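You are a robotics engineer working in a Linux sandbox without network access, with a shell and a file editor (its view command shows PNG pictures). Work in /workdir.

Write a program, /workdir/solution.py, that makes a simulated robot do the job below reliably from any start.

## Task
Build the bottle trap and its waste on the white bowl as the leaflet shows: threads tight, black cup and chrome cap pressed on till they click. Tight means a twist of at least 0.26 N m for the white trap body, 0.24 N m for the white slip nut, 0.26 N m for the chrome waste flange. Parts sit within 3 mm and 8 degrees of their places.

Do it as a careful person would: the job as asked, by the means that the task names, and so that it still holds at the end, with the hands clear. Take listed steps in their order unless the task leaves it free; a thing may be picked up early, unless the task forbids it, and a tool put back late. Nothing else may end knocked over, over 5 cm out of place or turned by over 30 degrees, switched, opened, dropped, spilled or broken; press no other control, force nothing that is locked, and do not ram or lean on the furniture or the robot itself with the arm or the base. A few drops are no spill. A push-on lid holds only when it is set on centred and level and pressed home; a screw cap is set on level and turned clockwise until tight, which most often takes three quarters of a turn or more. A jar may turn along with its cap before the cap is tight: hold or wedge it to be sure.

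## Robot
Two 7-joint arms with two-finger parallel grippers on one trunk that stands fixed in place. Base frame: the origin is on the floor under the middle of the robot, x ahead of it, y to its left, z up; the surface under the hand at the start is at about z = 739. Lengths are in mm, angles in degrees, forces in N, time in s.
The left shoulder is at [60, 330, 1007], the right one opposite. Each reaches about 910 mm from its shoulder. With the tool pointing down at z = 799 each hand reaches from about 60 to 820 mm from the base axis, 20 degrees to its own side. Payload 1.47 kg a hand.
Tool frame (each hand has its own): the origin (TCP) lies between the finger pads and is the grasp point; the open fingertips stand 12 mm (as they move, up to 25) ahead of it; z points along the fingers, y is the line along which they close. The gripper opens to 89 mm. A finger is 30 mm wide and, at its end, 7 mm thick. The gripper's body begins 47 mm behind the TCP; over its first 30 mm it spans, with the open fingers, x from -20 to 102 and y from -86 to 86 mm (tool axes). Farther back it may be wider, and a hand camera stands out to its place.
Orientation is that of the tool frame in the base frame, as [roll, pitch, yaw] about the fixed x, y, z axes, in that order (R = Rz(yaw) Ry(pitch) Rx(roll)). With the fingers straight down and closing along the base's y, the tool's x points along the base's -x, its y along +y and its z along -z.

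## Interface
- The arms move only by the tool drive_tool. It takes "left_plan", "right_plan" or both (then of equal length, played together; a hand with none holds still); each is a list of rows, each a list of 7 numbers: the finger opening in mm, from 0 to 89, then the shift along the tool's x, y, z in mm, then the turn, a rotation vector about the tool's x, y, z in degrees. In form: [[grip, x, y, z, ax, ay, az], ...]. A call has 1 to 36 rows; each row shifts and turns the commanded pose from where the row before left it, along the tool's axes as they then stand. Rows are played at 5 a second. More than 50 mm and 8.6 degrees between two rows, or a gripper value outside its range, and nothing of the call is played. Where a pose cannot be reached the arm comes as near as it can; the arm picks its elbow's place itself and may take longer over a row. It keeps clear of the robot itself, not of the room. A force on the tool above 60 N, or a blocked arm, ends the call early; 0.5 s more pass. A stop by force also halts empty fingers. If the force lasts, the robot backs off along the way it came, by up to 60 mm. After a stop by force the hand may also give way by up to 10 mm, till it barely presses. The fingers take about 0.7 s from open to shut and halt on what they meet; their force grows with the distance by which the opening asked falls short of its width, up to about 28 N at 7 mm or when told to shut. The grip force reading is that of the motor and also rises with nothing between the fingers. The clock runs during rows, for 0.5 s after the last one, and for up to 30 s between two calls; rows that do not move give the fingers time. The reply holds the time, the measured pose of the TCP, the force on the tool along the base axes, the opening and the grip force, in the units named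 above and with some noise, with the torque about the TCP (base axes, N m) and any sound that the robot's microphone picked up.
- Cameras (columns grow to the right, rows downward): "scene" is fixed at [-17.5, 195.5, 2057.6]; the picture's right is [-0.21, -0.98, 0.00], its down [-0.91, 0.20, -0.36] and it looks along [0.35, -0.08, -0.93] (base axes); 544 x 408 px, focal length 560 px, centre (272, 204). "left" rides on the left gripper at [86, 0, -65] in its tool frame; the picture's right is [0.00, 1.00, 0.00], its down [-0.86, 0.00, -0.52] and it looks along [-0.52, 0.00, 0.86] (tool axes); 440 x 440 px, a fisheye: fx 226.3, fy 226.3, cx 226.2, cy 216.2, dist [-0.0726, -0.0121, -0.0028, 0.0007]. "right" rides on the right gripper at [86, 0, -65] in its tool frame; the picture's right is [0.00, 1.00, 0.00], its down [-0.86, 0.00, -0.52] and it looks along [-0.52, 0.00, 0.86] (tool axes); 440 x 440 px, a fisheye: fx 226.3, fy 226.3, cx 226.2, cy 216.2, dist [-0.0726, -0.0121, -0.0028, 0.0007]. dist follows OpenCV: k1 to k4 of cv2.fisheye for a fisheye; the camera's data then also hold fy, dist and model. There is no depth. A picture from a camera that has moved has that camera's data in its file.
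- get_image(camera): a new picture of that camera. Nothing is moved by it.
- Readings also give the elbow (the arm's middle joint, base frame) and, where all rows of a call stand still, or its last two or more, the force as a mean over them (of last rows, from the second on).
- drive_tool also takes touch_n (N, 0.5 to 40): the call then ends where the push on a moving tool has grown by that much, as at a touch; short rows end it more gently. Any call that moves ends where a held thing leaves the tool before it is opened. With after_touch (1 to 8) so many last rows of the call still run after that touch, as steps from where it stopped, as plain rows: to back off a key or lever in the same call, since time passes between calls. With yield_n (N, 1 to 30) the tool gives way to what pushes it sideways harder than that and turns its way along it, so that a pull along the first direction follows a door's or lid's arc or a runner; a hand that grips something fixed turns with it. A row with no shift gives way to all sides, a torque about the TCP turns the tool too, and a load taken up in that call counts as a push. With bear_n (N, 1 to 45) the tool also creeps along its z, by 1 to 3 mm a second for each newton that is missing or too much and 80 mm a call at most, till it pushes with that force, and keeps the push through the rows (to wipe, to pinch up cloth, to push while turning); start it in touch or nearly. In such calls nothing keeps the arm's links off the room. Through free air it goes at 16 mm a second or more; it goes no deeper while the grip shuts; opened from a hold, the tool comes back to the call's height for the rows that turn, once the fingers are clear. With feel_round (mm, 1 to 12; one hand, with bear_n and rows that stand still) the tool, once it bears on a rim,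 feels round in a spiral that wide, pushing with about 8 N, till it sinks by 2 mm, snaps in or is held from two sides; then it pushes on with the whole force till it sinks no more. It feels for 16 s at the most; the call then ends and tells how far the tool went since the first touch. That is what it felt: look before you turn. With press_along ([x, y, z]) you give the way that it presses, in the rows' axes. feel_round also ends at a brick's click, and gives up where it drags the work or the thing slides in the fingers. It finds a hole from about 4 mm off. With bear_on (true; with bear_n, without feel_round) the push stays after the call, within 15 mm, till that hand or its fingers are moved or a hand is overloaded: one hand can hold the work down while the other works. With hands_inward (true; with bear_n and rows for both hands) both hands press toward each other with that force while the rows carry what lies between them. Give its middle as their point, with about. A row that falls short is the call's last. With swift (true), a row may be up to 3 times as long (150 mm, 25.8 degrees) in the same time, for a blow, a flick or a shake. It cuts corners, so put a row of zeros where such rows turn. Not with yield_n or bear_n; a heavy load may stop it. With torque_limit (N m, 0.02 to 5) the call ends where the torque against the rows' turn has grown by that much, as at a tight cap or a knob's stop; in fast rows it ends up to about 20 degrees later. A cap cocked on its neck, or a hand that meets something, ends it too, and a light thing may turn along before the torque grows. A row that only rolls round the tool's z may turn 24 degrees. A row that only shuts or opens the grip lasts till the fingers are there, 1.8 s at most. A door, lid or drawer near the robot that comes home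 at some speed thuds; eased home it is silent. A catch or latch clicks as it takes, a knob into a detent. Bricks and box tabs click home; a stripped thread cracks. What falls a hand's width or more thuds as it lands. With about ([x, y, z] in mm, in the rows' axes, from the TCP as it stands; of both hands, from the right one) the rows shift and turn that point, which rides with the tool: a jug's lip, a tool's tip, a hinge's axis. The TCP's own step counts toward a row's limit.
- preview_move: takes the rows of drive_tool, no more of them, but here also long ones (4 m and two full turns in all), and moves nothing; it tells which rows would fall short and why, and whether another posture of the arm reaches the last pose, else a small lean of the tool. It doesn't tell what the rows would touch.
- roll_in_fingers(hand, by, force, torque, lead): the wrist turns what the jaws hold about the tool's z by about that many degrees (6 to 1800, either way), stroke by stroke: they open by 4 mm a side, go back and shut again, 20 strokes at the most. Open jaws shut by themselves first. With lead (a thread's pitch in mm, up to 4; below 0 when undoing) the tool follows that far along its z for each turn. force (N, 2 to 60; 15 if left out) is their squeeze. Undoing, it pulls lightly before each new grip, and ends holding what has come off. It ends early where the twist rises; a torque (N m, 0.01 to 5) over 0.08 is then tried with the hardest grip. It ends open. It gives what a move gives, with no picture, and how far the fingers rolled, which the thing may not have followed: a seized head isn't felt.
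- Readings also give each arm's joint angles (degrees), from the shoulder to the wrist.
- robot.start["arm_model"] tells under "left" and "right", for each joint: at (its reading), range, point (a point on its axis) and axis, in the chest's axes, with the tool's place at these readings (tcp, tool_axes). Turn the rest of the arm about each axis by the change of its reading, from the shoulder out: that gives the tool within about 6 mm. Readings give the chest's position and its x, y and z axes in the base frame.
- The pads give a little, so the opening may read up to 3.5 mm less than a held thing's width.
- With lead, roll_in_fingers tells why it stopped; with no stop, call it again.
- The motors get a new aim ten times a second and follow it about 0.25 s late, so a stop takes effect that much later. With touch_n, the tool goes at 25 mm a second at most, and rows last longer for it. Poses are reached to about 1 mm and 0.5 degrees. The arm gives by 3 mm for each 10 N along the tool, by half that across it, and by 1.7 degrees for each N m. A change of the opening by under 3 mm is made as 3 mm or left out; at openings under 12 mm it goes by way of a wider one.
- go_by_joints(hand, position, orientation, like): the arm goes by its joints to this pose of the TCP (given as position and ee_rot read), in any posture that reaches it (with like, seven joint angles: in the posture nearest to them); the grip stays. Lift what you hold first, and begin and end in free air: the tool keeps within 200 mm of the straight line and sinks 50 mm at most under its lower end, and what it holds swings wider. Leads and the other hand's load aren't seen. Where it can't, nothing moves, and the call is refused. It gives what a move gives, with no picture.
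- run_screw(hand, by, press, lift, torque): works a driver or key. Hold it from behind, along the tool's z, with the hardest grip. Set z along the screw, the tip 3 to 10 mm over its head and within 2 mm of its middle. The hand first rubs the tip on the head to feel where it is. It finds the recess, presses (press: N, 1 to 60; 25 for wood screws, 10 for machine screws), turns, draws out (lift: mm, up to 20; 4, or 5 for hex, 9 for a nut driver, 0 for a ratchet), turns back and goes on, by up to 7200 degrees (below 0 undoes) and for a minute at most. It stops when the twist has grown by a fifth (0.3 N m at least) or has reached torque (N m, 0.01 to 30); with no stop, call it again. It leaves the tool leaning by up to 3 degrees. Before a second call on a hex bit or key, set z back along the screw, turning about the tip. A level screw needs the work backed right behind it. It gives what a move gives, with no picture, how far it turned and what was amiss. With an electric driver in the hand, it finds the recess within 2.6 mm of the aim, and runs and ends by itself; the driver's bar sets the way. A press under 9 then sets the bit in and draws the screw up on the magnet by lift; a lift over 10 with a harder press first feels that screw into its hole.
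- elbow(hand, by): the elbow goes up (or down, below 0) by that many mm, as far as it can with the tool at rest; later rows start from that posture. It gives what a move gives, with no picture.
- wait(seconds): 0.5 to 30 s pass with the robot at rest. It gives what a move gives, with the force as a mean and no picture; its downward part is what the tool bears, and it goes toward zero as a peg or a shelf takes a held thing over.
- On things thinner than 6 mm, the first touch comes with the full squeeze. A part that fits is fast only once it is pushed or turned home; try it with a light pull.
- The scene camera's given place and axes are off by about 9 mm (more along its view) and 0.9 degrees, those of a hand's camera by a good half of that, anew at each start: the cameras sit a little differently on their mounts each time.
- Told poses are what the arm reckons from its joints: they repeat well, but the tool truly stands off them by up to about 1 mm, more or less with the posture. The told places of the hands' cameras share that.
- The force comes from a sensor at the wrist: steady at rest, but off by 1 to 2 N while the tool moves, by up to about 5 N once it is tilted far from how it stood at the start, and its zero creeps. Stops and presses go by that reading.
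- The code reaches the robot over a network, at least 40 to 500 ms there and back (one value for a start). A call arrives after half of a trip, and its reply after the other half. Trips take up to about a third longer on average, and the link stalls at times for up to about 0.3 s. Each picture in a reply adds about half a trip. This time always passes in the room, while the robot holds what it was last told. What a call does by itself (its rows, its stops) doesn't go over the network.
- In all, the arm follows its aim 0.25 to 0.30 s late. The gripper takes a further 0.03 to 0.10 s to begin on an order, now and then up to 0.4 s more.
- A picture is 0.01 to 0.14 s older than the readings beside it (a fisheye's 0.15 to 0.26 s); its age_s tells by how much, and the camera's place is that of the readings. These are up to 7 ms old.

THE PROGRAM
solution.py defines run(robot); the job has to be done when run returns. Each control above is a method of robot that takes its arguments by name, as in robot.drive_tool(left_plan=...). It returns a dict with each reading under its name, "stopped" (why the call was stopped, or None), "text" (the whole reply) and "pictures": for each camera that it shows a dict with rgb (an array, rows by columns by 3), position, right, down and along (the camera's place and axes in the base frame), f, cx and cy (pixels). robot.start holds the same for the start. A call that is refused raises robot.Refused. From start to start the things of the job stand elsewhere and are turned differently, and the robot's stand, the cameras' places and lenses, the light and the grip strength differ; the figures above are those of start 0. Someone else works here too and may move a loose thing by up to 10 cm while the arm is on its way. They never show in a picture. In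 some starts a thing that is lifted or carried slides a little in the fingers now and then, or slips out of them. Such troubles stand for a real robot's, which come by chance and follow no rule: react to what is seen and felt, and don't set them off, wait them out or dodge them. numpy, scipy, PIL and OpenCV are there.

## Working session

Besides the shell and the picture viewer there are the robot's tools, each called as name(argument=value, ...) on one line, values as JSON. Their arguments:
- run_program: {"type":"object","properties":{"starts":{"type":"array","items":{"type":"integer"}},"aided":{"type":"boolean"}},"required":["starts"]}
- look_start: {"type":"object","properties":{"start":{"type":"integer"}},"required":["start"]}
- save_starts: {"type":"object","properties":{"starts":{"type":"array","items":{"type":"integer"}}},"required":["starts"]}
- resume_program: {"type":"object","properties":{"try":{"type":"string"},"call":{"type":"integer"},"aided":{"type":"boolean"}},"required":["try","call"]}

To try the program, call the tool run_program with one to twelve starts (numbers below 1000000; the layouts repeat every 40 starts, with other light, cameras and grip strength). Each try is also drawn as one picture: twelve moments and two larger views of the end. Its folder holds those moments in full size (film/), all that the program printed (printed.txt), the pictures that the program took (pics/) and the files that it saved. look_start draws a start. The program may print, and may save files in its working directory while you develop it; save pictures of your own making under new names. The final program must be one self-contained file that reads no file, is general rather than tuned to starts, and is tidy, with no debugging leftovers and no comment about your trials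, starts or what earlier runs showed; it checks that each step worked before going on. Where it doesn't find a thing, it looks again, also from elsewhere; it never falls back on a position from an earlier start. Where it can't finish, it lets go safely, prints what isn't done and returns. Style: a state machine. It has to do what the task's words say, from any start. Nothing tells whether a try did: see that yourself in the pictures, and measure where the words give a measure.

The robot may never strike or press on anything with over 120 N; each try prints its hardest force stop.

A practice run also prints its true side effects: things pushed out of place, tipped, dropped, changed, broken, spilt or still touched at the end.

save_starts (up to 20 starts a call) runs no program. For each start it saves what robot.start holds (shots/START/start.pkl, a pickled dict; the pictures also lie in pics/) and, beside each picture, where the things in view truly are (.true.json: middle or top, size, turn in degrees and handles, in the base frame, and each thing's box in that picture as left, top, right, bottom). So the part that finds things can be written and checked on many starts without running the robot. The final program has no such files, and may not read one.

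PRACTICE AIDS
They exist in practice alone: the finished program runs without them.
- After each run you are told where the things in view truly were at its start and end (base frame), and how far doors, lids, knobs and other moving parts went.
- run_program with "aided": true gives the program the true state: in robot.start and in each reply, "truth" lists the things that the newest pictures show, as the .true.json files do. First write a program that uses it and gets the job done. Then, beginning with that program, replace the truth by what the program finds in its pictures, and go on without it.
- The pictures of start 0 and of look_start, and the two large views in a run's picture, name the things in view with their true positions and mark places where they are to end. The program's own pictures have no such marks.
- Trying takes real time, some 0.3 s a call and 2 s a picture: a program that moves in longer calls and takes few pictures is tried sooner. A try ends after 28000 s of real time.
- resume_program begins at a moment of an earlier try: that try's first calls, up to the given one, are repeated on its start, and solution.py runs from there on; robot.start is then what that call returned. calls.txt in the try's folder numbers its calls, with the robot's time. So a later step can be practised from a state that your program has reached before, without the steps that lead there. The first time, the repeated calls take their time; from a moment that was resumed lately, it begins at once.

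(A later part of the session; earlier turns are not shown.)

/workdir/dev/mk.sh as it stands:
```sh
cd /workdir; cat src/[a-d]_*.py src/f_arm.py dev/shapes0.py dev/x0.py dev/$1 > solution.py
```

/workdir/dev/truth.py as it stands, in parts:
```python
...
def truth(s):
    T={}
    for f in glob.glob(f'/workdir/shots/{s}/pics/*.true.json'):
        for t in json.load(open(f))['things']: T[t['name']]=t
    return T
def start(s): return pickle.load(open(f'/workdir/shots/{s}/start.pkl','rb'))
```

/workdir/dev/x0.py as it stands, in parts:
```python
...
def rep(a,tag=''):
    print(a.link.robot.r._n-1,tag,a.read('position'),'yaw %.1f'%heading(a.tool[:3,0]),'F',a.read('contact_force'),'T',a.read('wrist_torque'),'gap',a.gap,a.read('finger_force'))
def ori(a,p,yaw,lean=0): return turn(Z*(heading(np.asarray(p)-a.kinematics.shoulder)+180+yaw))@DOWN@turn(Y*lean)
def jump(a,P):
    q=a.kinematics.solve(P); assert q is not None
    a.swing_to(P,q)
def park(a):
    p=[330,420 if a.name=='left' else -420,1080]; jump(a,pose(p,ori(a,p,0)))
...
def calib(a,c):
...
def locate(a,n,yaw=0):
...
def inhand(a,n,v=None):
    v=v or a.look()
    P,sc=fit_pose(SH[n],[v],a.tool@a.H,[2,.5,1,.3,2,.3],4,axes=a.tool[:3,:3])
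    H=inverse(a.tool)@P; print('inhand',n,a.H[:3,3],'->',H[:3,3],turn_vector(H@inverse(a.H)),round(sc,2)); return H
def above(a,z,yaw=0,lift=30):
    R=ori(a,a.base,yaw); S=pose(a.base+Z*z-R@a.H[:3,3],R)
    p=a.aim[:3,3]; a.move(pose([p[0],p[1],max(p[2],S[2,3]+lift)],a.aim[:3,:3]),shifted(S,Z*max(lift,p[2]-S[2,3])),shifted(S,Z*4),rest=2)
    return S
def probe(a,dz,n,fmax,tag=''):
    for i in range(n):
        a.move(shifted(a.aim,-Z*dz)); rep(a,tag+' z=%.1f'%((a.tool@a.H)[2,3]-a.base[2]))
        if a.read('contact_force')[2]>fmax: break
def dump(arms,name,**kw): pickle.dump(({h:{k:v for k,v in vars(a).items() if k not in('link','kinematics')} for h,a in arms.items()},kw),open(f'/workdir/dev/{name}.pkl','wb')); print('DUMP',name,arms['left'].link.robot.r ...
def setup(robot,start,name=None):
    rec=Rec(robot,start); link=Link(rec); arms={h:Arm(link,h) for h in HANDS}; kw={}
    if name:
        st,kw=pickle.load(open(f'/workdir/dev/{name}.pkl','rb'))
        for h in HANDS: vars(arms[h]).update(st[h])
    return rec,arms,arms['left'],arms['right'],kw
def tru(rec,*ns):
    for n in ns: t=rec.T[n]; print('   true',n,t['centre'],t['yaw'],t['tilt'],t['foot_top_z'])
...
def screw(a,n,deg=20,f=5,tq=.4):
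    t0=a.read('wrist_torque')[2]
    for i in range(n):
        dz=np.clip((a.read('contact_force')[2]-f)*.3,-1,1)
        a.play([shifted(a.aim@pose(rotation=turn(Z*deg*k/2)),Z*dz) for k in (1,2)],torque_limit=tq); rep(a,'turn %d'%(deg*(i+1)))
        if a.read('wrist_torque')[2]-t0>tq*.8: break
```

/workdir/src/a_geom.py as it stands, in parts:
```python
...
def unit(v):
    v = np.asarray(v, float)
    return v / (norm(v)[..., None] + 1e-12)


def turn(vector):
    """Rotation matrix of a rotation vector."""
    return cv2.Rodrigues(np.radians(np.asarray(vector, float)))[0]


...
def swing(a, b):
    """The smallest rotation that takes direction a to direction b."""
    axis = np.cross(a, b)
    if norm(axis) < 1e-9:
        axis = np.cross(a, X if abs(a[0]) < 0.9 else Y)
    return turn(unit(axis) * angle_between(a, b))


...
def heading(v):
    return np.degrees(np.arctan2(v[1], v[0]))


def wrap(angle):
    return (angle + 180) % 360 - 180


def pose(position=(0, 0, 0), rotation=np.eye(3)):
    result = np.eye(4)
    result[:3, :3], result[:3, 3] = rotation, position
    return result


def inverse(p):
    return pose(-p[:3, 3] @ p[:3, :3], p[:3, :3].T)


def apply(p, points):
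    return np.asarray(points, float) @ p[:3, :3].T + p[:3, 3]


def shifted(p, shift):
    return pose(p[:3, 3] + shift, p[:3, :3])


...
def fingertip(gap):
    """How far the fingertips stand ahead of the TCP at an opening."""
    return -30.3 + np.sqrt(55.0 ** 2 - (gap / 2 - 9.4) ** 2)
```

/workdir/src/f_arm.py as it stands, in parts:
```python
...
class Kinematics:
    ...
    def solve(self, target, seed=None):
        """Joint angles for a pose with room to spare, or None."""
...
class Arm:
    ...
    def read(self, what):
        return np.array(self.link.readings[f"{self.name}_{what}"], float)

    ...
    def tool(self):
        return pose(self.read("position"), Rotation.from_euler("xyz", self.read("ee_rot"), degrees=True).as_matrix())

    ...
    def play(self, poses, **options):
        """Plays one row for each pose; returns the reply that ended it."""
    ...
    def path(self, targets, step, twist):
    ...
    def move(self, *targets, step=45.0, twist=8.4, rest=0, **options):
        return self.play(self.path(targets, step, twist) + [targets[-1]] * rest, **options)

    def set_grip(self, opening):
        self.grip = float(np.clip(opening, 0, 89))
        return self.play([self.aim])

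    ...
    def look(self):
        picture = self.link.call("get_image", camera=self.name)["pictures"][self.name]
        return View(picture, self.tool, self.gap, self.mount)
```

View /workdir/dev/leaf0.png

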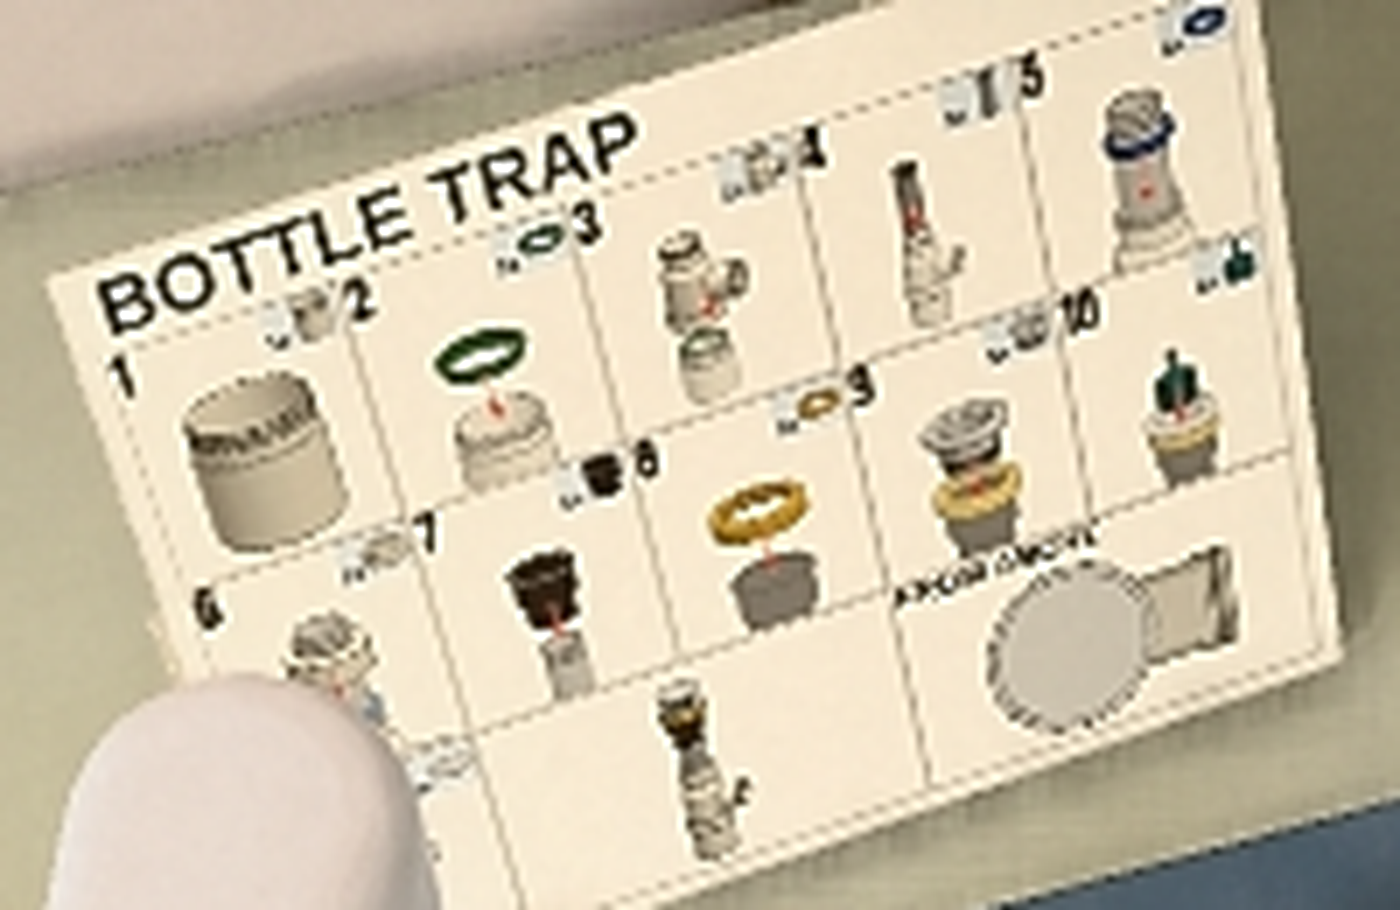

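View /workdir/start0/pics/000_scene.png

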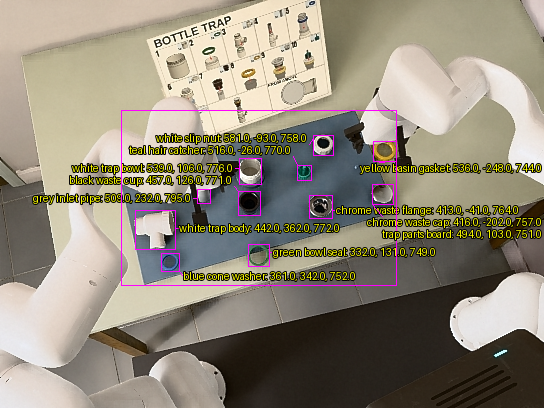

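View /workdir/runs/012_start4/film.png

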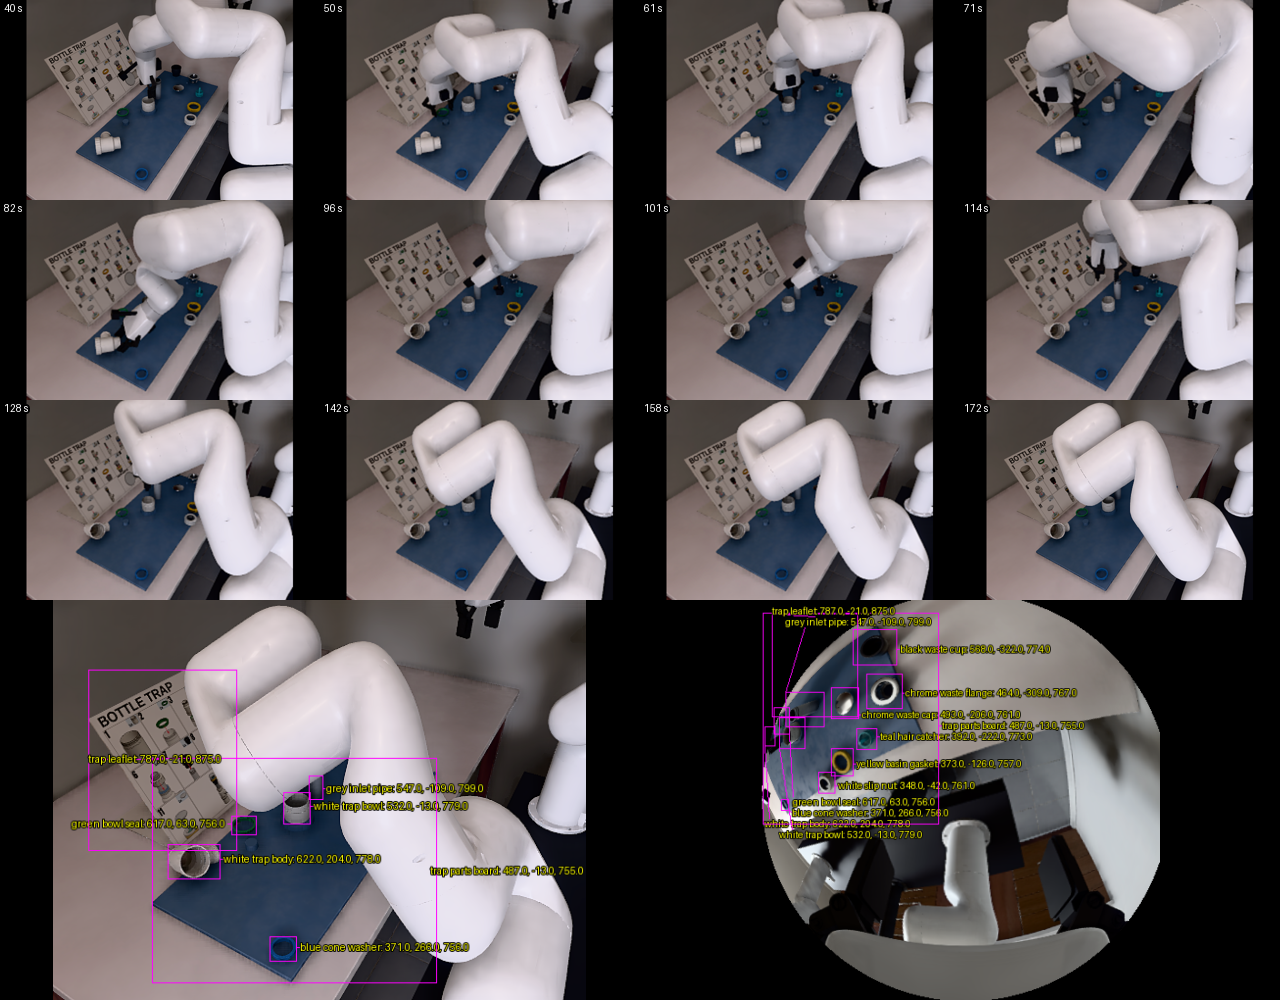

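```bash
cd /workdir && cat runs/008_start4/printed.txt | cut -c1-180 | head -90; diff <(head -90 runs/008_start4/calls.txt) <(head -90 runs/012_start4/calls.txt) | head -20
```

```text
calib right [-0.21 -0.02  0.45 -0.48  0.07  0.46  0.05  0.3   1.27] 0.8696532556052278
calib left [ 3.79 -4.19  2.43  0.09 -0.08  0.25 -0.25  0.08  0.62] 0.8165275830294922
DUMP s_cal 27
locate green bowl seal [614.2   59.85 751.03] 0.8
35 grasp [614.1  59.6 776.4] yaw -26.1 F [ 0.   0.1 -0.2] T [ 0.   -0.01 -0.01] gap 49.3 0.5
inhand green bowl seal [-0.07 -0.35 25.37] -> [ 3.76 -0.85 22.18] [-0.29  4.13  0.01] 0.52
39  z=59.7 [531.5 -13.  836.7] yaw -35.9 F [ 0.1  0.  -0.2] T [ 0.    0.01 -0.01] gap 48.6 0.0
40  z=57.7 [531.8 -12.9 834.7] yaw -35.9 F [-0.2  0.2 -0.2] T [-0.02 -0.04 -0.01] gap 48.6 0.1
41  z=56.7 [531.5 -12.9 833.7] yaw -35.9 F [-0.2  0.3  0.2] T [-0.04 -0.04 -0.01] gap 48.6 0.0
42  z=55.9 [531.5 -13.1 832.9] yaw -35.9 F [-0.2  0.  -0.2] T [ 0.   -0.04 -0.01] gap 48.6 0.1
43  z=54.8 [531.8 -13.  831.8] yaw -35.9 F [ 0.  -0.1  0.1] T [ 0.   -0.01 -0.01] gap 48.6 0.1
44  z=53.6 [531.4 -13.1 830.6] yaw -35.9 F [ 0.   0.1 -0.2] T [-0.01 -0.01  0.  ] gap 48.6 0.0
45  z=53.3 [531.8 -13.4 830.3] yaw -35.9 F [ 0.1 -0.1  0.7] T [ 0.02 -0.05 -0.01] gap 48.6 0.2
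46  z=53.2 [531.7 -13.4 830.2] yaw -35.9 F [-0.4  0.1  2.2] T [ 0.07 -0.06  0.01] gap 49.3 0.1
47  z=53.1 [532.1 -13.2 830.1] yaw -35.9 F [-0.7  0.6  3.7] T [ 0.11 -0.09  0.02] gap 49.3 0.8
48  z=53.0 [531.9 -13.4 830. ] yaw -35.8 F [-1.   1.2  5.4] T [ 0.15 -0.1   0.03] gap 49.3 1.3
   true green bowl seal [617.0, 63.0, 756.0] 135.0 0 [751.0, 760.0]
DUMP s_seal 53
locate white trap body [562.09 270.14 781.51] 0.82
64  [499.  203.3 786. ] yaw 47.0 F [-0.1  0.4  0.2] T [-0.05 -0.01 -0.05] gap 61.9 0.1
65 grasp [499.3 203.6 786. ] yaw 47.0 F [0.  0.8 0.1] T [-0.06  0.   -0.04] gap 41.3 27.8
inhand white trap body [62.11  0.31 67.33] -> [57.95  0.71 72.  ] [ 0.02 -3.34  0.79] 0.73
0 [ 25.   6.   0. 121.  68.  43.  76.]
15 [ 32.   2.   0. 127.  76.  26.  83.]
30 [ 40.   1.   0. 129.  85.   8.  89.]
60 [ 33.   1.   0. 129. -84.  10. -88.]
75 [ 41.   2.   0. 126. -75.  28. -82.]
90 [ 48.   6.   0. 120. -67.  45. -76.]
105 [ 52.  13.   0. 110. -59.  60. -70.]
120 [ 54.  22.   0.  96. -52.  75. -65.]
135 [ 55.  33.   0.  80. -46.  90. -61.]
150 [ 54.  46.   0.  57. -41. 106. -57.]
300 [ 18.  44.   0.  60.  42. 104.  58.]
315 [17. 32.  0. 81. 47. 88. 61.]
330 [18. 21.  0. 98. 53. 74. 66.]
345 [ 20.  13.   0. 111.  60.  59.  71.]
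inhand white trap body [62.11  0.31 67.33] -> [58.32  1.08 72.11] [ 0.17 -3.43  1.29] 0.83
71  [519.8 -14.4 903.5] yaw -169.4 F [0.2 0.6 0.1] T [-0.08  0.05 -0.07] gap 41.3 27.4
72  z=59.0 [519.9 -14.6 902.5] yaw -169.4 F [0.  0.7 0.1] T [-0.09  0.04 -0.08] gap 41.3 27.3
73  z=58.1 [520.  -14.4 901.6] yaw -169.4 F [ 0.1  0.7 -0.1] T [-0.08  0.03 -0.08] gap 41.3 27.9
74  z=57.0 [520.2 -14.5 900.5] yaw -169.3 F [0.  0.7 0.2] T [-0.08  0.04 -0.08] gap 41.3 27.4
75  z=55.8 [519.8 -14.3 899.3] yaw -169.4 F [ 0.1  0.7 -0.1] T [-0.08  0.03 -0.08] gap 41.3 27.5
76  z=54.6 [520.2 -14.5 898.1] yaw -169.4 F [0.2 0.8 0.1] T [-0.09  0.06 -0.09] gap 41.3 27.5
77  z=54.7 [520.2 -14.5 898.2] yaw -169.4 F [0.1 0.8 0.2] T [-0.08  0.06 -0.08] gap 41.3 27.5
78  z=53.6 [520.1 -14.2 897.1] yaw -169.4 F [0.  0.8 0. ] T [-0.08  0.03 -0.09] gap 41.3 27.7
79  z=52.6 [520.  -14.4 896.1] yaw -169.4 F [0.  0.8 0. ] T [-0.07  0.04 -0.08] gap 41.3 27.3
80  z=52.0 [519.9 -14.2 895.6] yaw -169.5 F [-0.2  1.3  1.3] T [ 0.    0.1  -0.09] gap 41.3 28.1
81  z=52.0 [519.8 -14.2 895.6] yaw -169.5 F [-0.1  1.2  2.7] T [ 0.02  0.06 -0.09] gap 41.3 27.7
82  z=52.0 [519.8 -14.3 895.6] yaw -169.5 F [-0.3  1.5  4.1] T [ 0.07  0.12 -0.08] gap 41.3 27.9
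83  z=51.9 [519.9 -14.5 895.5] yaw -169.6 F [-0.7  1.8  5.8] T [ 0.13  0.16 -0.08] gap 41.3 27.9
   true white trap body [531.0, 1.0, 845.0] 89.0 1 [803.0, 888.0]
   true green bowl seal [617.0, 63.0, 756.0] 135.0 0 [751.0, 760.0]
DUMP s_body0 84
   true white trap body [533.0, 1.0, 845.0] 89.0 0 [803.0, 887.0]
   true green bowl seal [617.0, 63.0, 756.0] 135.0 0 [751.0, 760.0]
   true white trap body [533.0, 1.0, 845.0] 89.0 0 [803.0, 887.0]
DUMP s_body1 91
65,90c65,90
< 65 86.4 s drive_tool
< 66 86.5 s get_image
< 67 91.7 s go_by_joints
< 68 93.2 s drive_tool
< 69 93.2 s get_image
< 70 94.4 s drive_tool
< 71 95.2 s drive_tool
< 72 96.1 s drive_tool
< 73 96.9 s drive_tool
< 74 97.8 s drive_tool
< 75 98.8 s drive_tool
< 76 99.6 s drive_tool
< 77 100.5 s drive_tool
< 78 101.3 s drive_tool
< 79 102.2 s drive_tool
< 80 103.0 s drive_tool
< 81 103.8 s drive_tool
< 82 104.7 s drive_tool
< 83 104.8 s get_image
```

```bash
cd /workdir && sed -n 60,70p runs/008_start4/calls.txt; echo; sed -n 60,70p runs/012_start4/calls.txt; python3 dev/mont.py dev/v.png 2 1 0 runs/012_start4/film/04_82s.png runs/012_start4/film/05_96s.png; cat dev/mont.py dev/truth.py; cat runs/011_start4/printed.txt | cut -c1-200 | head -40
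```

```text
60 79.2 s go_by_joints
61 80.8 s drive_tool
62 80.9 s get_image
63 82.4 s drive_tool
64 84.2 s drive_tool
65 86.4 s drive_tool
66 86.5 s get_image
67 91.7 s go_by_joints
68 93.2 s drive_tool
69 93.2 s get_image
70 94.4 s drive_tool

60 79.2 s go_by_joints
61 80.8 s drive_tool
62 80.9 s get_image
63 82.4 s drive_tool
64 84.2 s drive_tool
65 86.2 s drive_tool
66 86.3 s get_image
67 90.9 s go_by_joints
68 92.4 s drive_tool
69 92.5 s get_image
70 93.6 s drive_tool
import sys,numpy as np
from PIL import Image, ImageDraw
# mont.py out cols scale rot files...
out,cols,sc,rot=sys.argv[1],int(sys.argv[2]),float(sys.argv[3]),int(sys.argv[4]); fs=sys.argv[5:]
crop=None
if fs[0].startswith('crop='): crop=[int(x) for x in fs[0][5:].split(',')]; fs=fs[1:]
ims=[]
for f in fs:
    im=Image.open(f).convert('RGB')
    if crop: im=im.crop(crop)
    im=im.rotate(rot).resize((int(im.width*sc),int(im.height*sc)),Image.BICUBIC)
    ImageDraw.Draw(im).text((2,2),f.replace('runs/','').replace('pics/','')[-32:],fill=(255,255,0)); ims.append(im)
w=max(i.width for i in ims);h=max(i.height for i in ims)
M=Image.new('RGB',(w*cols,h*((len(ims)+cols-1)//cols)))
for k,i in enumerate(ims): M.paste(i,(k%cols*w,k//cols*h))
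M.save(out)
import json,glob,pickle,numpy as np
def truth(s):
    T={}
    for f in glob.glob(f'/workdir/shots/{s}/pics/*.true.json'):
        for t in json.load(open(f))['things']: T[t['name']]=t
    return T
def start(s): return pickle.load(open(f'/workdir/shots/{s}/start.pkl','rb'))
locate green bowl seal [614.52  60.24 750.85] 0.84
9  [597.6  48.9 780.4] yaw -55.9 F [-0.1 -0.3 -0.2] T [ 0.04 -0.03 -0.01] gap 20.6 0.0
10 grasp [597.5  49.  780.3] yaw -55.9 F [-0.3 -0.3 -0.2] T [ 0.04 -0.05  0.  ] gap 10.8 27.5
inhand green bowl seal [  0.29 -20.45  29.42] -> [  1.64 -19.91  28.68] [-0.77  4.45  0.03] 0.72
15  z=55.2 [519.4 -29.6 836.2] yaw -36.2 F [ 0.  -0.1 -0.1] T [ 0.01 -0.01  0.  ] gap 10.5 27.9
16  z=54.2 [519.4 -29.5 835.2] yaw -36.2 F [-0.1  0.1  0.2] T [-0.02 -0.03 -0.01] gap 10.5 27.9
17  z=54.2 [519.5 -29.6 835.2] yaw -36.2 F [-0.3  0.4  2. ] T [0.01 0.02 0.  ] gap 10.5 28.0
18  z=54.1 [519.5 -29.6 835.1] yaw -36.2 F [-1.   0.6  3.9] T [0.06 0.   0.01] gap 10.5 28.3
20  [519.3 -30.3 836.3] yaw -36.3 F [-1.  -1.2  2.3] T [ 0.02 -0.02 -0.02] gap 20.3 0.0
   true green bowl seal [535.0, -8.0, 838.0] 155.0 5 [831.0, 846.0]
DUMP s_seal 23
locate white trap body [562.03 270.48 781.45] 0.82
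inhand white trap body [61.32  0.99 68.43] -> [63.5   0.43 66.96] [ 0.53  1.36 -0.41] 0.47
  # 41 drive_tool ["stopped in row 3 (left hand): the force on the tool changed by as much as was asked; the commanded pose now lies on the row's line, as far along as the tool got"]
40 z=63.7 [520.4 -16.9 906.7] yaw -169.5 F [0.4 0.8 1.7] T [-0.12 -0.05 -0.12] gap 51.4 28.3
   true white trap body [529.0, 9.0, 850.0] 89.0 14 [801.0, 898.0]
   true green bowl seal [512.0, -64.0, 918.0] 27.0 48 [893.0, 943.0]
47  [531.6 -12.5 896.3] yaw 123.8 F [ 0.1  0.  -0.3] T [ 0.    0.   -0.01] gap 0.0 22.6
DUMP s_body1 47
48 turn 20 [531.9 -13.6 895.3] yaw 103.7 F [0.1 0.1 0. ] T [-0.01  0.01 -0.01] gap 0.0 22.5
49 turn 40 [531.6 -13.4 894.4] yaw 83.8 F [0.2 0.  0.1] T [0.   0.02 0.  ] gap 0.0 22.2
50 turn 60 [532.1 -13.  892.9] yaw 63.7 F [-0.2  0.  -0.4] T [ 0.   -0.03 -0.01] gap 0.0 22.4
51 turn 80 [532.4 -12.4 892.1] yaw 44.0 F [0.  0.5 0. ] T [-0.07  0.01 -0.02] gap 0.0 22.5
52 turn 100 [531.4 -13.5 891.4] yaw 23.6 F [ 0.   0.  -0.3] T [-0.01 -0.01 -0.01] gap 0.0 22.3
53 turn 120 [532.4 -12.7 890.2] yaw 3.9 F [-0.1 -0.2 -0.5] T [ 0.03 -0.01 -0.01] gap 0.0 22.5
54 turn 140 [531.6 -12.8 888.9] yaw -16.0 F [ 0.1  0.1 -0.1] T [-0.01  0.    0.  ] gap 0.0 22.7
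55 turn 160 [531.6 -13.6 888. ] yaw -36.1 F [-0.1  0.2 -0.3] T [-0.02 -0.02  0.  ] gap 0.0 22.4
56 turn 180 [531.8 -13.3 887.3] yaw -56.3 F [-0.4  0.1 -0.3] T [-0.01 -0.06 -0.01] gap 0.0 22.5
57 turn 200 [532.  -12.8 886.4] yaw -76.2 F [-0.2  0.1 -0.2] T [-0.02 -0.03 -0.01] gap 0.0 22.0
58 turn 220 [532.1 -13.2 885.1] yaw -95.9 F [-0.3  0.1  0.1] T [-0.02 -0.04 -0.01] gap 0.0 22.6
59 turn 240 [532.2 -13.2 884.4] yaw -115.9 F [-0.2 -0.2  0. ] T [ 0.02 -0.04 -0.01] gap 0.0 22.7
60 turn 260 [531.5 -13.4 883.5] yaw -136.2 F [ 0.   0.2 -0.5] T [-0.02  0.   -0.01] gap 0.0 21.9
61 turn 280 [531.7 -13.  882.1] yaw -156.2 F [-0.2  0.1 -0.6] T [-0.02 -0.04 -0.01] gap 0.0 22.6
62 turn 300 [532.3 -13.1 881.2] yaw -175.9 F [ 0.   0.2 -0.1] T [-0.04  0.   -0.01] gap 0.0 22.7
63 turn 320 [531.6 -13.5 880.8] yaw 164.1 F [-0.3  0.3 -0.2] T [-0.04 -0.05 -0.01] gap 0.0 22.6
   true white trap body [533.0, 164.0, 776.0] -87.0 95 [736.0, 817.0]
   true white trap bowl [533.0, -8.0, 785.0] -83.0 15 [749.0, 821.0]
DUMP s_body2 64
```

View /workdir/dev/v.png

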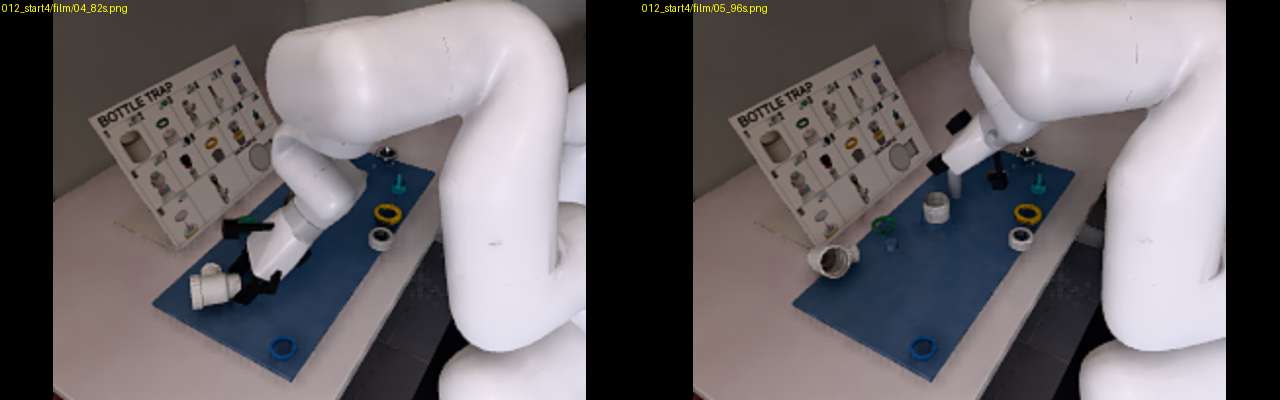

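```bash
cd /workdir && grep -n -i -E "seal|washer|gasket" runs/006_start5/printed.txt | cut -c1-170 | head -24; ls runs/006_start5/pics | grep png | tr '\n' ' '; cat dev/e3.py; python3 -c "
import sys; sys.path.insert(0,'dev')
from truth import *
for k,v in truth(4).items(): print(v)
" | cut -c1-330
```

```text
16:yellow basin gasket 26.4 28.0 [0.3, 0.9, 3.5] 31.4
86:green bowl seal 23.9 27.4 [0.3, 0.3, 3.4] 157.7
113:blue cone washer 22.8 24.4 [0.1, -0.1, 0.0] 217.6
000_left.png 000_right.png 000_scene.png 012_left.png 013_right.png 016_left.png 034_left.png 035_right.png 037_left.png 055_left.png 056_right.png 058_left.png 076_left.png 077_right.png 080_left.png 097_left.png 098_right.png 101_left.png 117_left.png 118_right.png 121_left.png 137_left.png 138_right.png 140_left.png 162_right.png 163_left.png 166_right.png 181_right.png 182_left.png 185_right.png def frame(z,x):
    z=unit(z); x=unit(np.asarray(x,float)-z*np.dot(x,z)); return np.column_stack([x,np.cross(z,x),z])
def run(robot):
    b=Bot(robot)
    T=dict(b.T)
    for h,o,sg,names in (('right','left',1,[('chrome waste cap',10),('yellow basin gasket',8),('white slip nut',12),('teal hair catcher',14),('chrome waste flange',10),('black waste cup',12),('green bowl seal',7)]),('left','right',-1,[('grey inlet pipe',25),('blue cone washer',7)])):
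        b.move(h,[430,-sg*200,1000],DOWN)
        Rv=frame([0,-sg,0],[0,0,1])
        r=b.note(robot.go_by_joints(hand=o,position=[430,sg*100,980],orientation=list(Rot.from_matrix(Rv@ry(0.5)).as_euler('xyz',degrees=True))))
        print(r['time_s'],r[o+'_position'],r[o+'_joint angles'])
        for n,dep in names:
            t=T[n]; c=np.array(t['centre']); top=t['foot_top_z'][1]; w=t['size'][0]
            g=np.array([c[0],c[1],top-dep+23.5])
            b.move(h,g+[0,0,80],DOWN,grip=w+16)
            b.move(h,g,DOWN)
            r=b.drive(h,[[0,0,0,0,0,0,0]]); b.grip[h]=0
            print(n,r[h+'_finger_gap'],r[h+'_finger_force'],r[h+'_contact_force'],r['time_s'])
            b.move(h,g+[0,0,80],DOWN)
            b.move(h,[430,-sg*100,g[2]+80],DOWN)
            b.move(h,[430,-sg*100,1066],DOWN)
            r=b.move(h,[430,sg*55,1095],DOWN); print(r[h+'_finger_gap'],r[h+'_contact_force'],r[h+'_position'],r[h+'_ee_rot']); b.pic(o); b.pic(h)
            b.move(h,[430,sg*40,1085],rx(sg*65)@rz(sg*90)@DOWN); b.pic(o)
            b.move(h,[430,-sg*100,1066],DOWN)
            b.move(h,[430,-sg*100,g[2]+80],DOWN)
            b.move(h,g+[0,0,80],DOWN); b.move(h,g+[0,0,.5],DOWN)
            b.drive(h,[[w+16,0,0,0,0,0,0]]); b.grip[h]=w+16
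            b.move(h,g+[0,0,80],DOWN)
        b.move(h,[430,-sg*200,900],DOWN); b.move(h,[430,-sg*200,1000],DOWN)
        r=b.note(robot.go_by_joints(hand=o,position=[430,sg*250,1050],orientation=[180,0,180],like=robot.start[o+'_joint angles']))
{'name': 'green bowl seal', 'centre': [615.0, 60.0, 756.0], 'size': [52.0, 52.0, 9.0], 'yaw': 135.0, 'tilt': 0, 'foot_top_z': [751.0, 760.0], 'box': [203, 241, 228, 261]}
{'name': 'grey inlet pipe', 'centre': [547.0, -109.0, 799.0], 'size': [32.0, 32.0, 95.0], 'yaw': -69.0, 'tilt': 0, 'foot_top_z': [751.0, 846.0], 'box': [116, 216, 146, 257]}
{'name': 'blue cone washer', 'centre': [371.0, 266.0, 756.0], 'size': [42.0, 42.0, 9.0], 'yaw': -57.0, 'tilt': 0, 'foot_top_z': [751.0, 760.0], 'box': [312, 134, 336, 159]}
{'name': 'yellow basin gasket', 'centre': [373.0, -126.0, 757.0], 'size': [58.0, 58.0, 11.0], 'yaw': 146.0, 'tilt': 0, 'foot_top_z': [751.0, 762.0], 'box': [102, 130, 134, 164]}
{'name': 'teal hair catcher', 'centre': [392.0, -222.0, 773.0], 'size': [34.0, 34.0, 44.0], 'yaw': -165.0, 'tilt': 0, 'foot_top_z': [751.0, 795.0], 'box': [71, 153, 91, 173]}
{'name': 'white trap body', 'centre': [543.0, 231.0, 776.0], 'size': [87.0, 59.0, 84.0], 'yaw': -42.0, 'tilt': 95, 'foot_top_z': [736.0, 816.0], 'box': [277, 203, 324, 250]}
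{'name': 'white slip nut', 'centre': [348.0, -42.0, 761.0], 'size': [50.0, 50.0, 20.0], 'yaw': -105.0, 'tilt': 0, 'foot_top_z': [751.0, 771.0], 'box': [138, 116, 170, 147]}
{'name': 'black waste cup', 'centre': [568.0, -322.0, 774.0], 'size': [52.0, 52.0, 46.0], 'yaw': 61.0, 'tilt': 0, 'foot_top_z': [751.0, 797.0], 'box': [58, 222, 80, 247]}
{'name': 'chrome waste flange', 'centre': [464.0, -309.0, 767.0], 'size': [58.0, 58.0, 32.0], 'yaw': -160.0, 'tilt': 0, 'foot_top_z': [751.0, 783.0], 'box': [51, 184, 72, 210]}
{'name': 'chrome waste cap', 'centre': [493.0, -206.0, 761.0], 'size': [52.0, 52.0, 19.0], 'yaw': 85.0, 'tilt': 0, 'foot_top_z': [751.0, 770.0], 'box': [86, 193, 106, 215]}
{'name': 'white trap bowl', 'centre': [532.0, -13.0, 779.0], 'size': [54.0, 54.0, 56.0], 'yaw': -89.0, 'tilt': 0, 'foot_top_z': [751.0, 807.0], 'box': [161, 209, 192, 244]}
{'name': 'trap parts board', 'centre': [487.0, -13.0, 755.0], 'size': [640.0, 300.0, 25.0], 'yaw': -89.0, 'tilt': 0, 'foot_top_z': [742.0, 767.0], 'box': [46, 127, 347, 252]}
```

```bash
cd /workdir && P=runs/006_start5/pics; python3 dev/mont.py dev/v.png 3 1.0 0 $P/034_left.png $P/035_right.png $P/037_left.png $P/137_left.png $P/138_right.png $P/140_left.png $P/181_right.png $P/182_left.png $P/185_right.png
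```

```text
(no output)
```

View /workdir/dev/v.png

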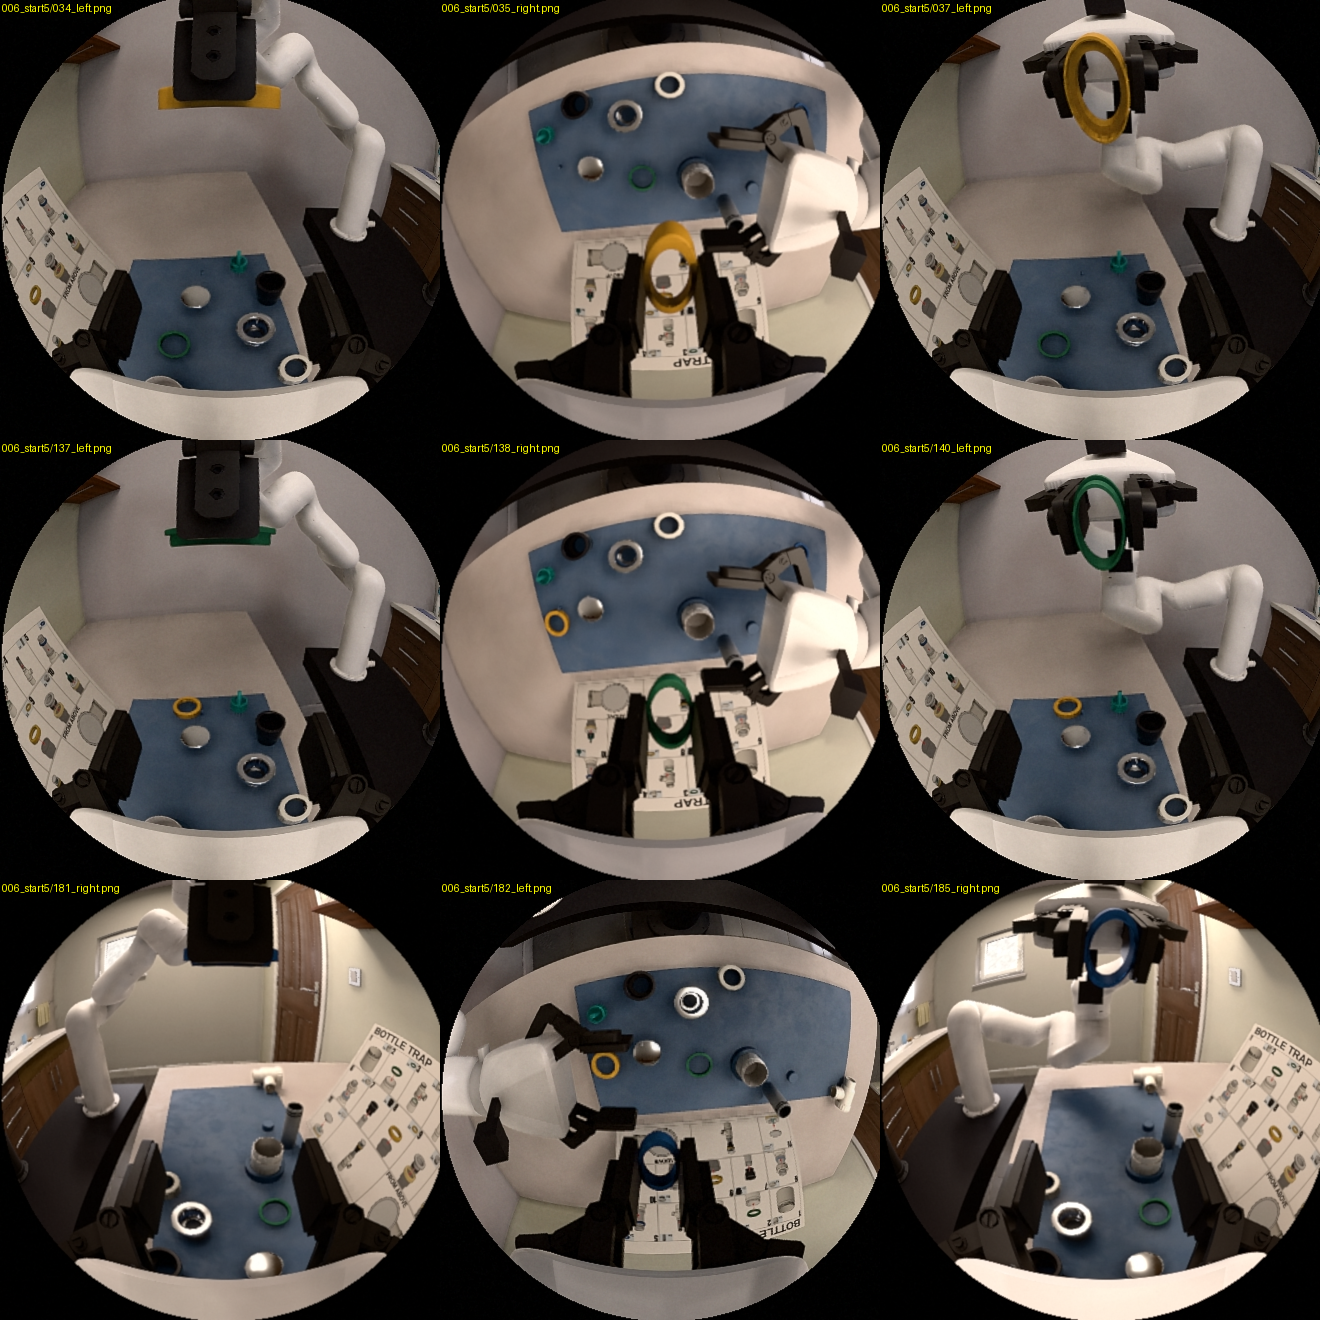

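```bash
cd /workdir && cat >> dev/x0.py <<'EOF'
import re,sys,traceback
START=int((re.search(r'start(\d+)',os.getcwd()) or [0,4])[1])
def quiet():
    sys.stdout=open('log.txt','w',buffering=1)
def pickbody(L,n='white trap body'):
    P=locate(L,n)
    a=P[:3,2]; y=unit(np.cross(a,Z)); up=np.cross(y,a)
    z=-up*np.cos(np.radians(40))-a*np.sin(np.radians(40)); x=np.cross(y,z)
    if x[2]<0: x,y=-x,-y
    Rg=np.column_stack([x,y,z]); G=pose(apply(P,Z*81)-z*(fingertip(41)-10),Rg)
    L.move(shifted(L.aim,Z*100)); L.set_grip(62)
    jump(L,shifted(G,Z*150)); L.move(shifted(G,-z*40)); L.move(G,step=10); L.set_grip(0); rep(L,'grasp'); L.H=inverse(L.tool)@P
    L.move(shifted(G,Z*200),step=30,rest=1)
    for yaw in range(0,360,15):
        S=pose(L.base+Z*60,turn(Z*yaw))@inverse(L.H); q=L.kinematics.solve(shifted(S,Z*80))
        if q is not None and abs(wrap(heading(S[:3,2])-10))<8: S0=S
    jump(L,shifted(S0,Z*80)); L.move(shifted(S0,Z*10),rest=2); L.H=inhand(L,n)
    W=L.aim@L.H; W=pose(L.base+Z*62,swing(W[:3,2],Z)@W[:3,:3]); L.move(W@inverse(L.H),rest=1)
def zrep(a,tag=''): rep(a,tag+' z=%.1f'%((a.tool@a.H)[2,3]-a.base[2]))
EOF
cat > dev/e9.py <<'EOF'
def run(robot):
    quiet(); rec,arms,L,R,_=setup(robot,4); v=START//40%4
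    c=np.array(rec.T['white trap bowl']['centre'])-Z*28
    park(L); calib(R,c); park(R); calib(L,c)
    n='green bowl seal'; P=locate(L,n); zc=(1,1,1,4.5)[v]; g=(0,0,32,0)[v]
    G=pose(P[:3,3]+Z*(zc+25),L.aim[:3,:3]); L.set_grip(64); L.move(G,step=20,rest=1); L.set_grip(g); L.play([L.aim]*3); rep(L,'grasp'); L.H=inverse(L.tool)@P
    L.move(shifted(G,Z*130),step=30); S=above(L,56); L.look(); tru(rec,n); zrep(L)
    if v==3: probe(L,1,10,3)
    else: L.move(shifted(S,Z*1.5),rest=1)
    L.look(); tru(rec,n)
    if v==1:
        for g in range(26,58,5): L.set_grip(g); zrep(L); L.look(); tru(rec,n)
    L.set_grip(64); zrep(L); L.move(shifted(L.aim,Z*30),rest=1); L.look(); tru(rec,n,'white trap bowl')
    L.set_grip(36); L.move(pose(L.base+Z*(68+fingertip(36)),L.aim[:3,:3]),rest=1); L.move(shifted(L.aim,-Z*16),step=2,touch_n=8); print('seal top',L.tool[2,3]-fingertip(36)-L.base[2]); rep(L)
    L.move(shifted(L.aim,Z*30),rest=1); L.look(); tru(rec,n,'white trap bowl'); L.move(shifted(L.aim,Z*80)); L.grip=89
    n='white trap body'; pickbody(L)
    L.move(shifted(L.aim,-Z*16),step=1,touch_n=3); zrep(L)
    L.set_grip(62); L.move(shifted(L.aim,-L.aim[:3,2]*40),rest=1); L.look(); tru(rec,n,'green bowl seal')
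    L.move(shifted(L.aim,Z*60)); top=L.base+Z*136
    jump(L,pose(top+Z*90,ori(L,top,155))); L.move(pose(top+Z*8.5,L.aim[:3,:3]),step=20,rest=1)
    dump(arms,f's_body_{START}')
    L.set_grip(0); rep(L)
    L.move(shifted(L.aim,-Z*1.5))
    for k in range(4):
        screw(L,4); L.look(); tru(rec,n,'white trap bowl')
        if L.read('wrist_torque')[2]>.32: break
    for f in (10,20,30,40):
        L.set_grip(52); L.move(L.aim@pose(rotation=turn(-Z*60))); L.set_grip(0); L.move(shifted(L.aim,-Z*f*.4)); screw(L,3,20,f); L.look(); tru(rec,n,'white trap bowl')
        L.move(shifted(L.aim,Z*f*.4))
    L.set_grip(62); L.move(shifted(L.aim,Z*60))
EOF
sh dev/mk.sh e9.py
```

```text
(no output)
```

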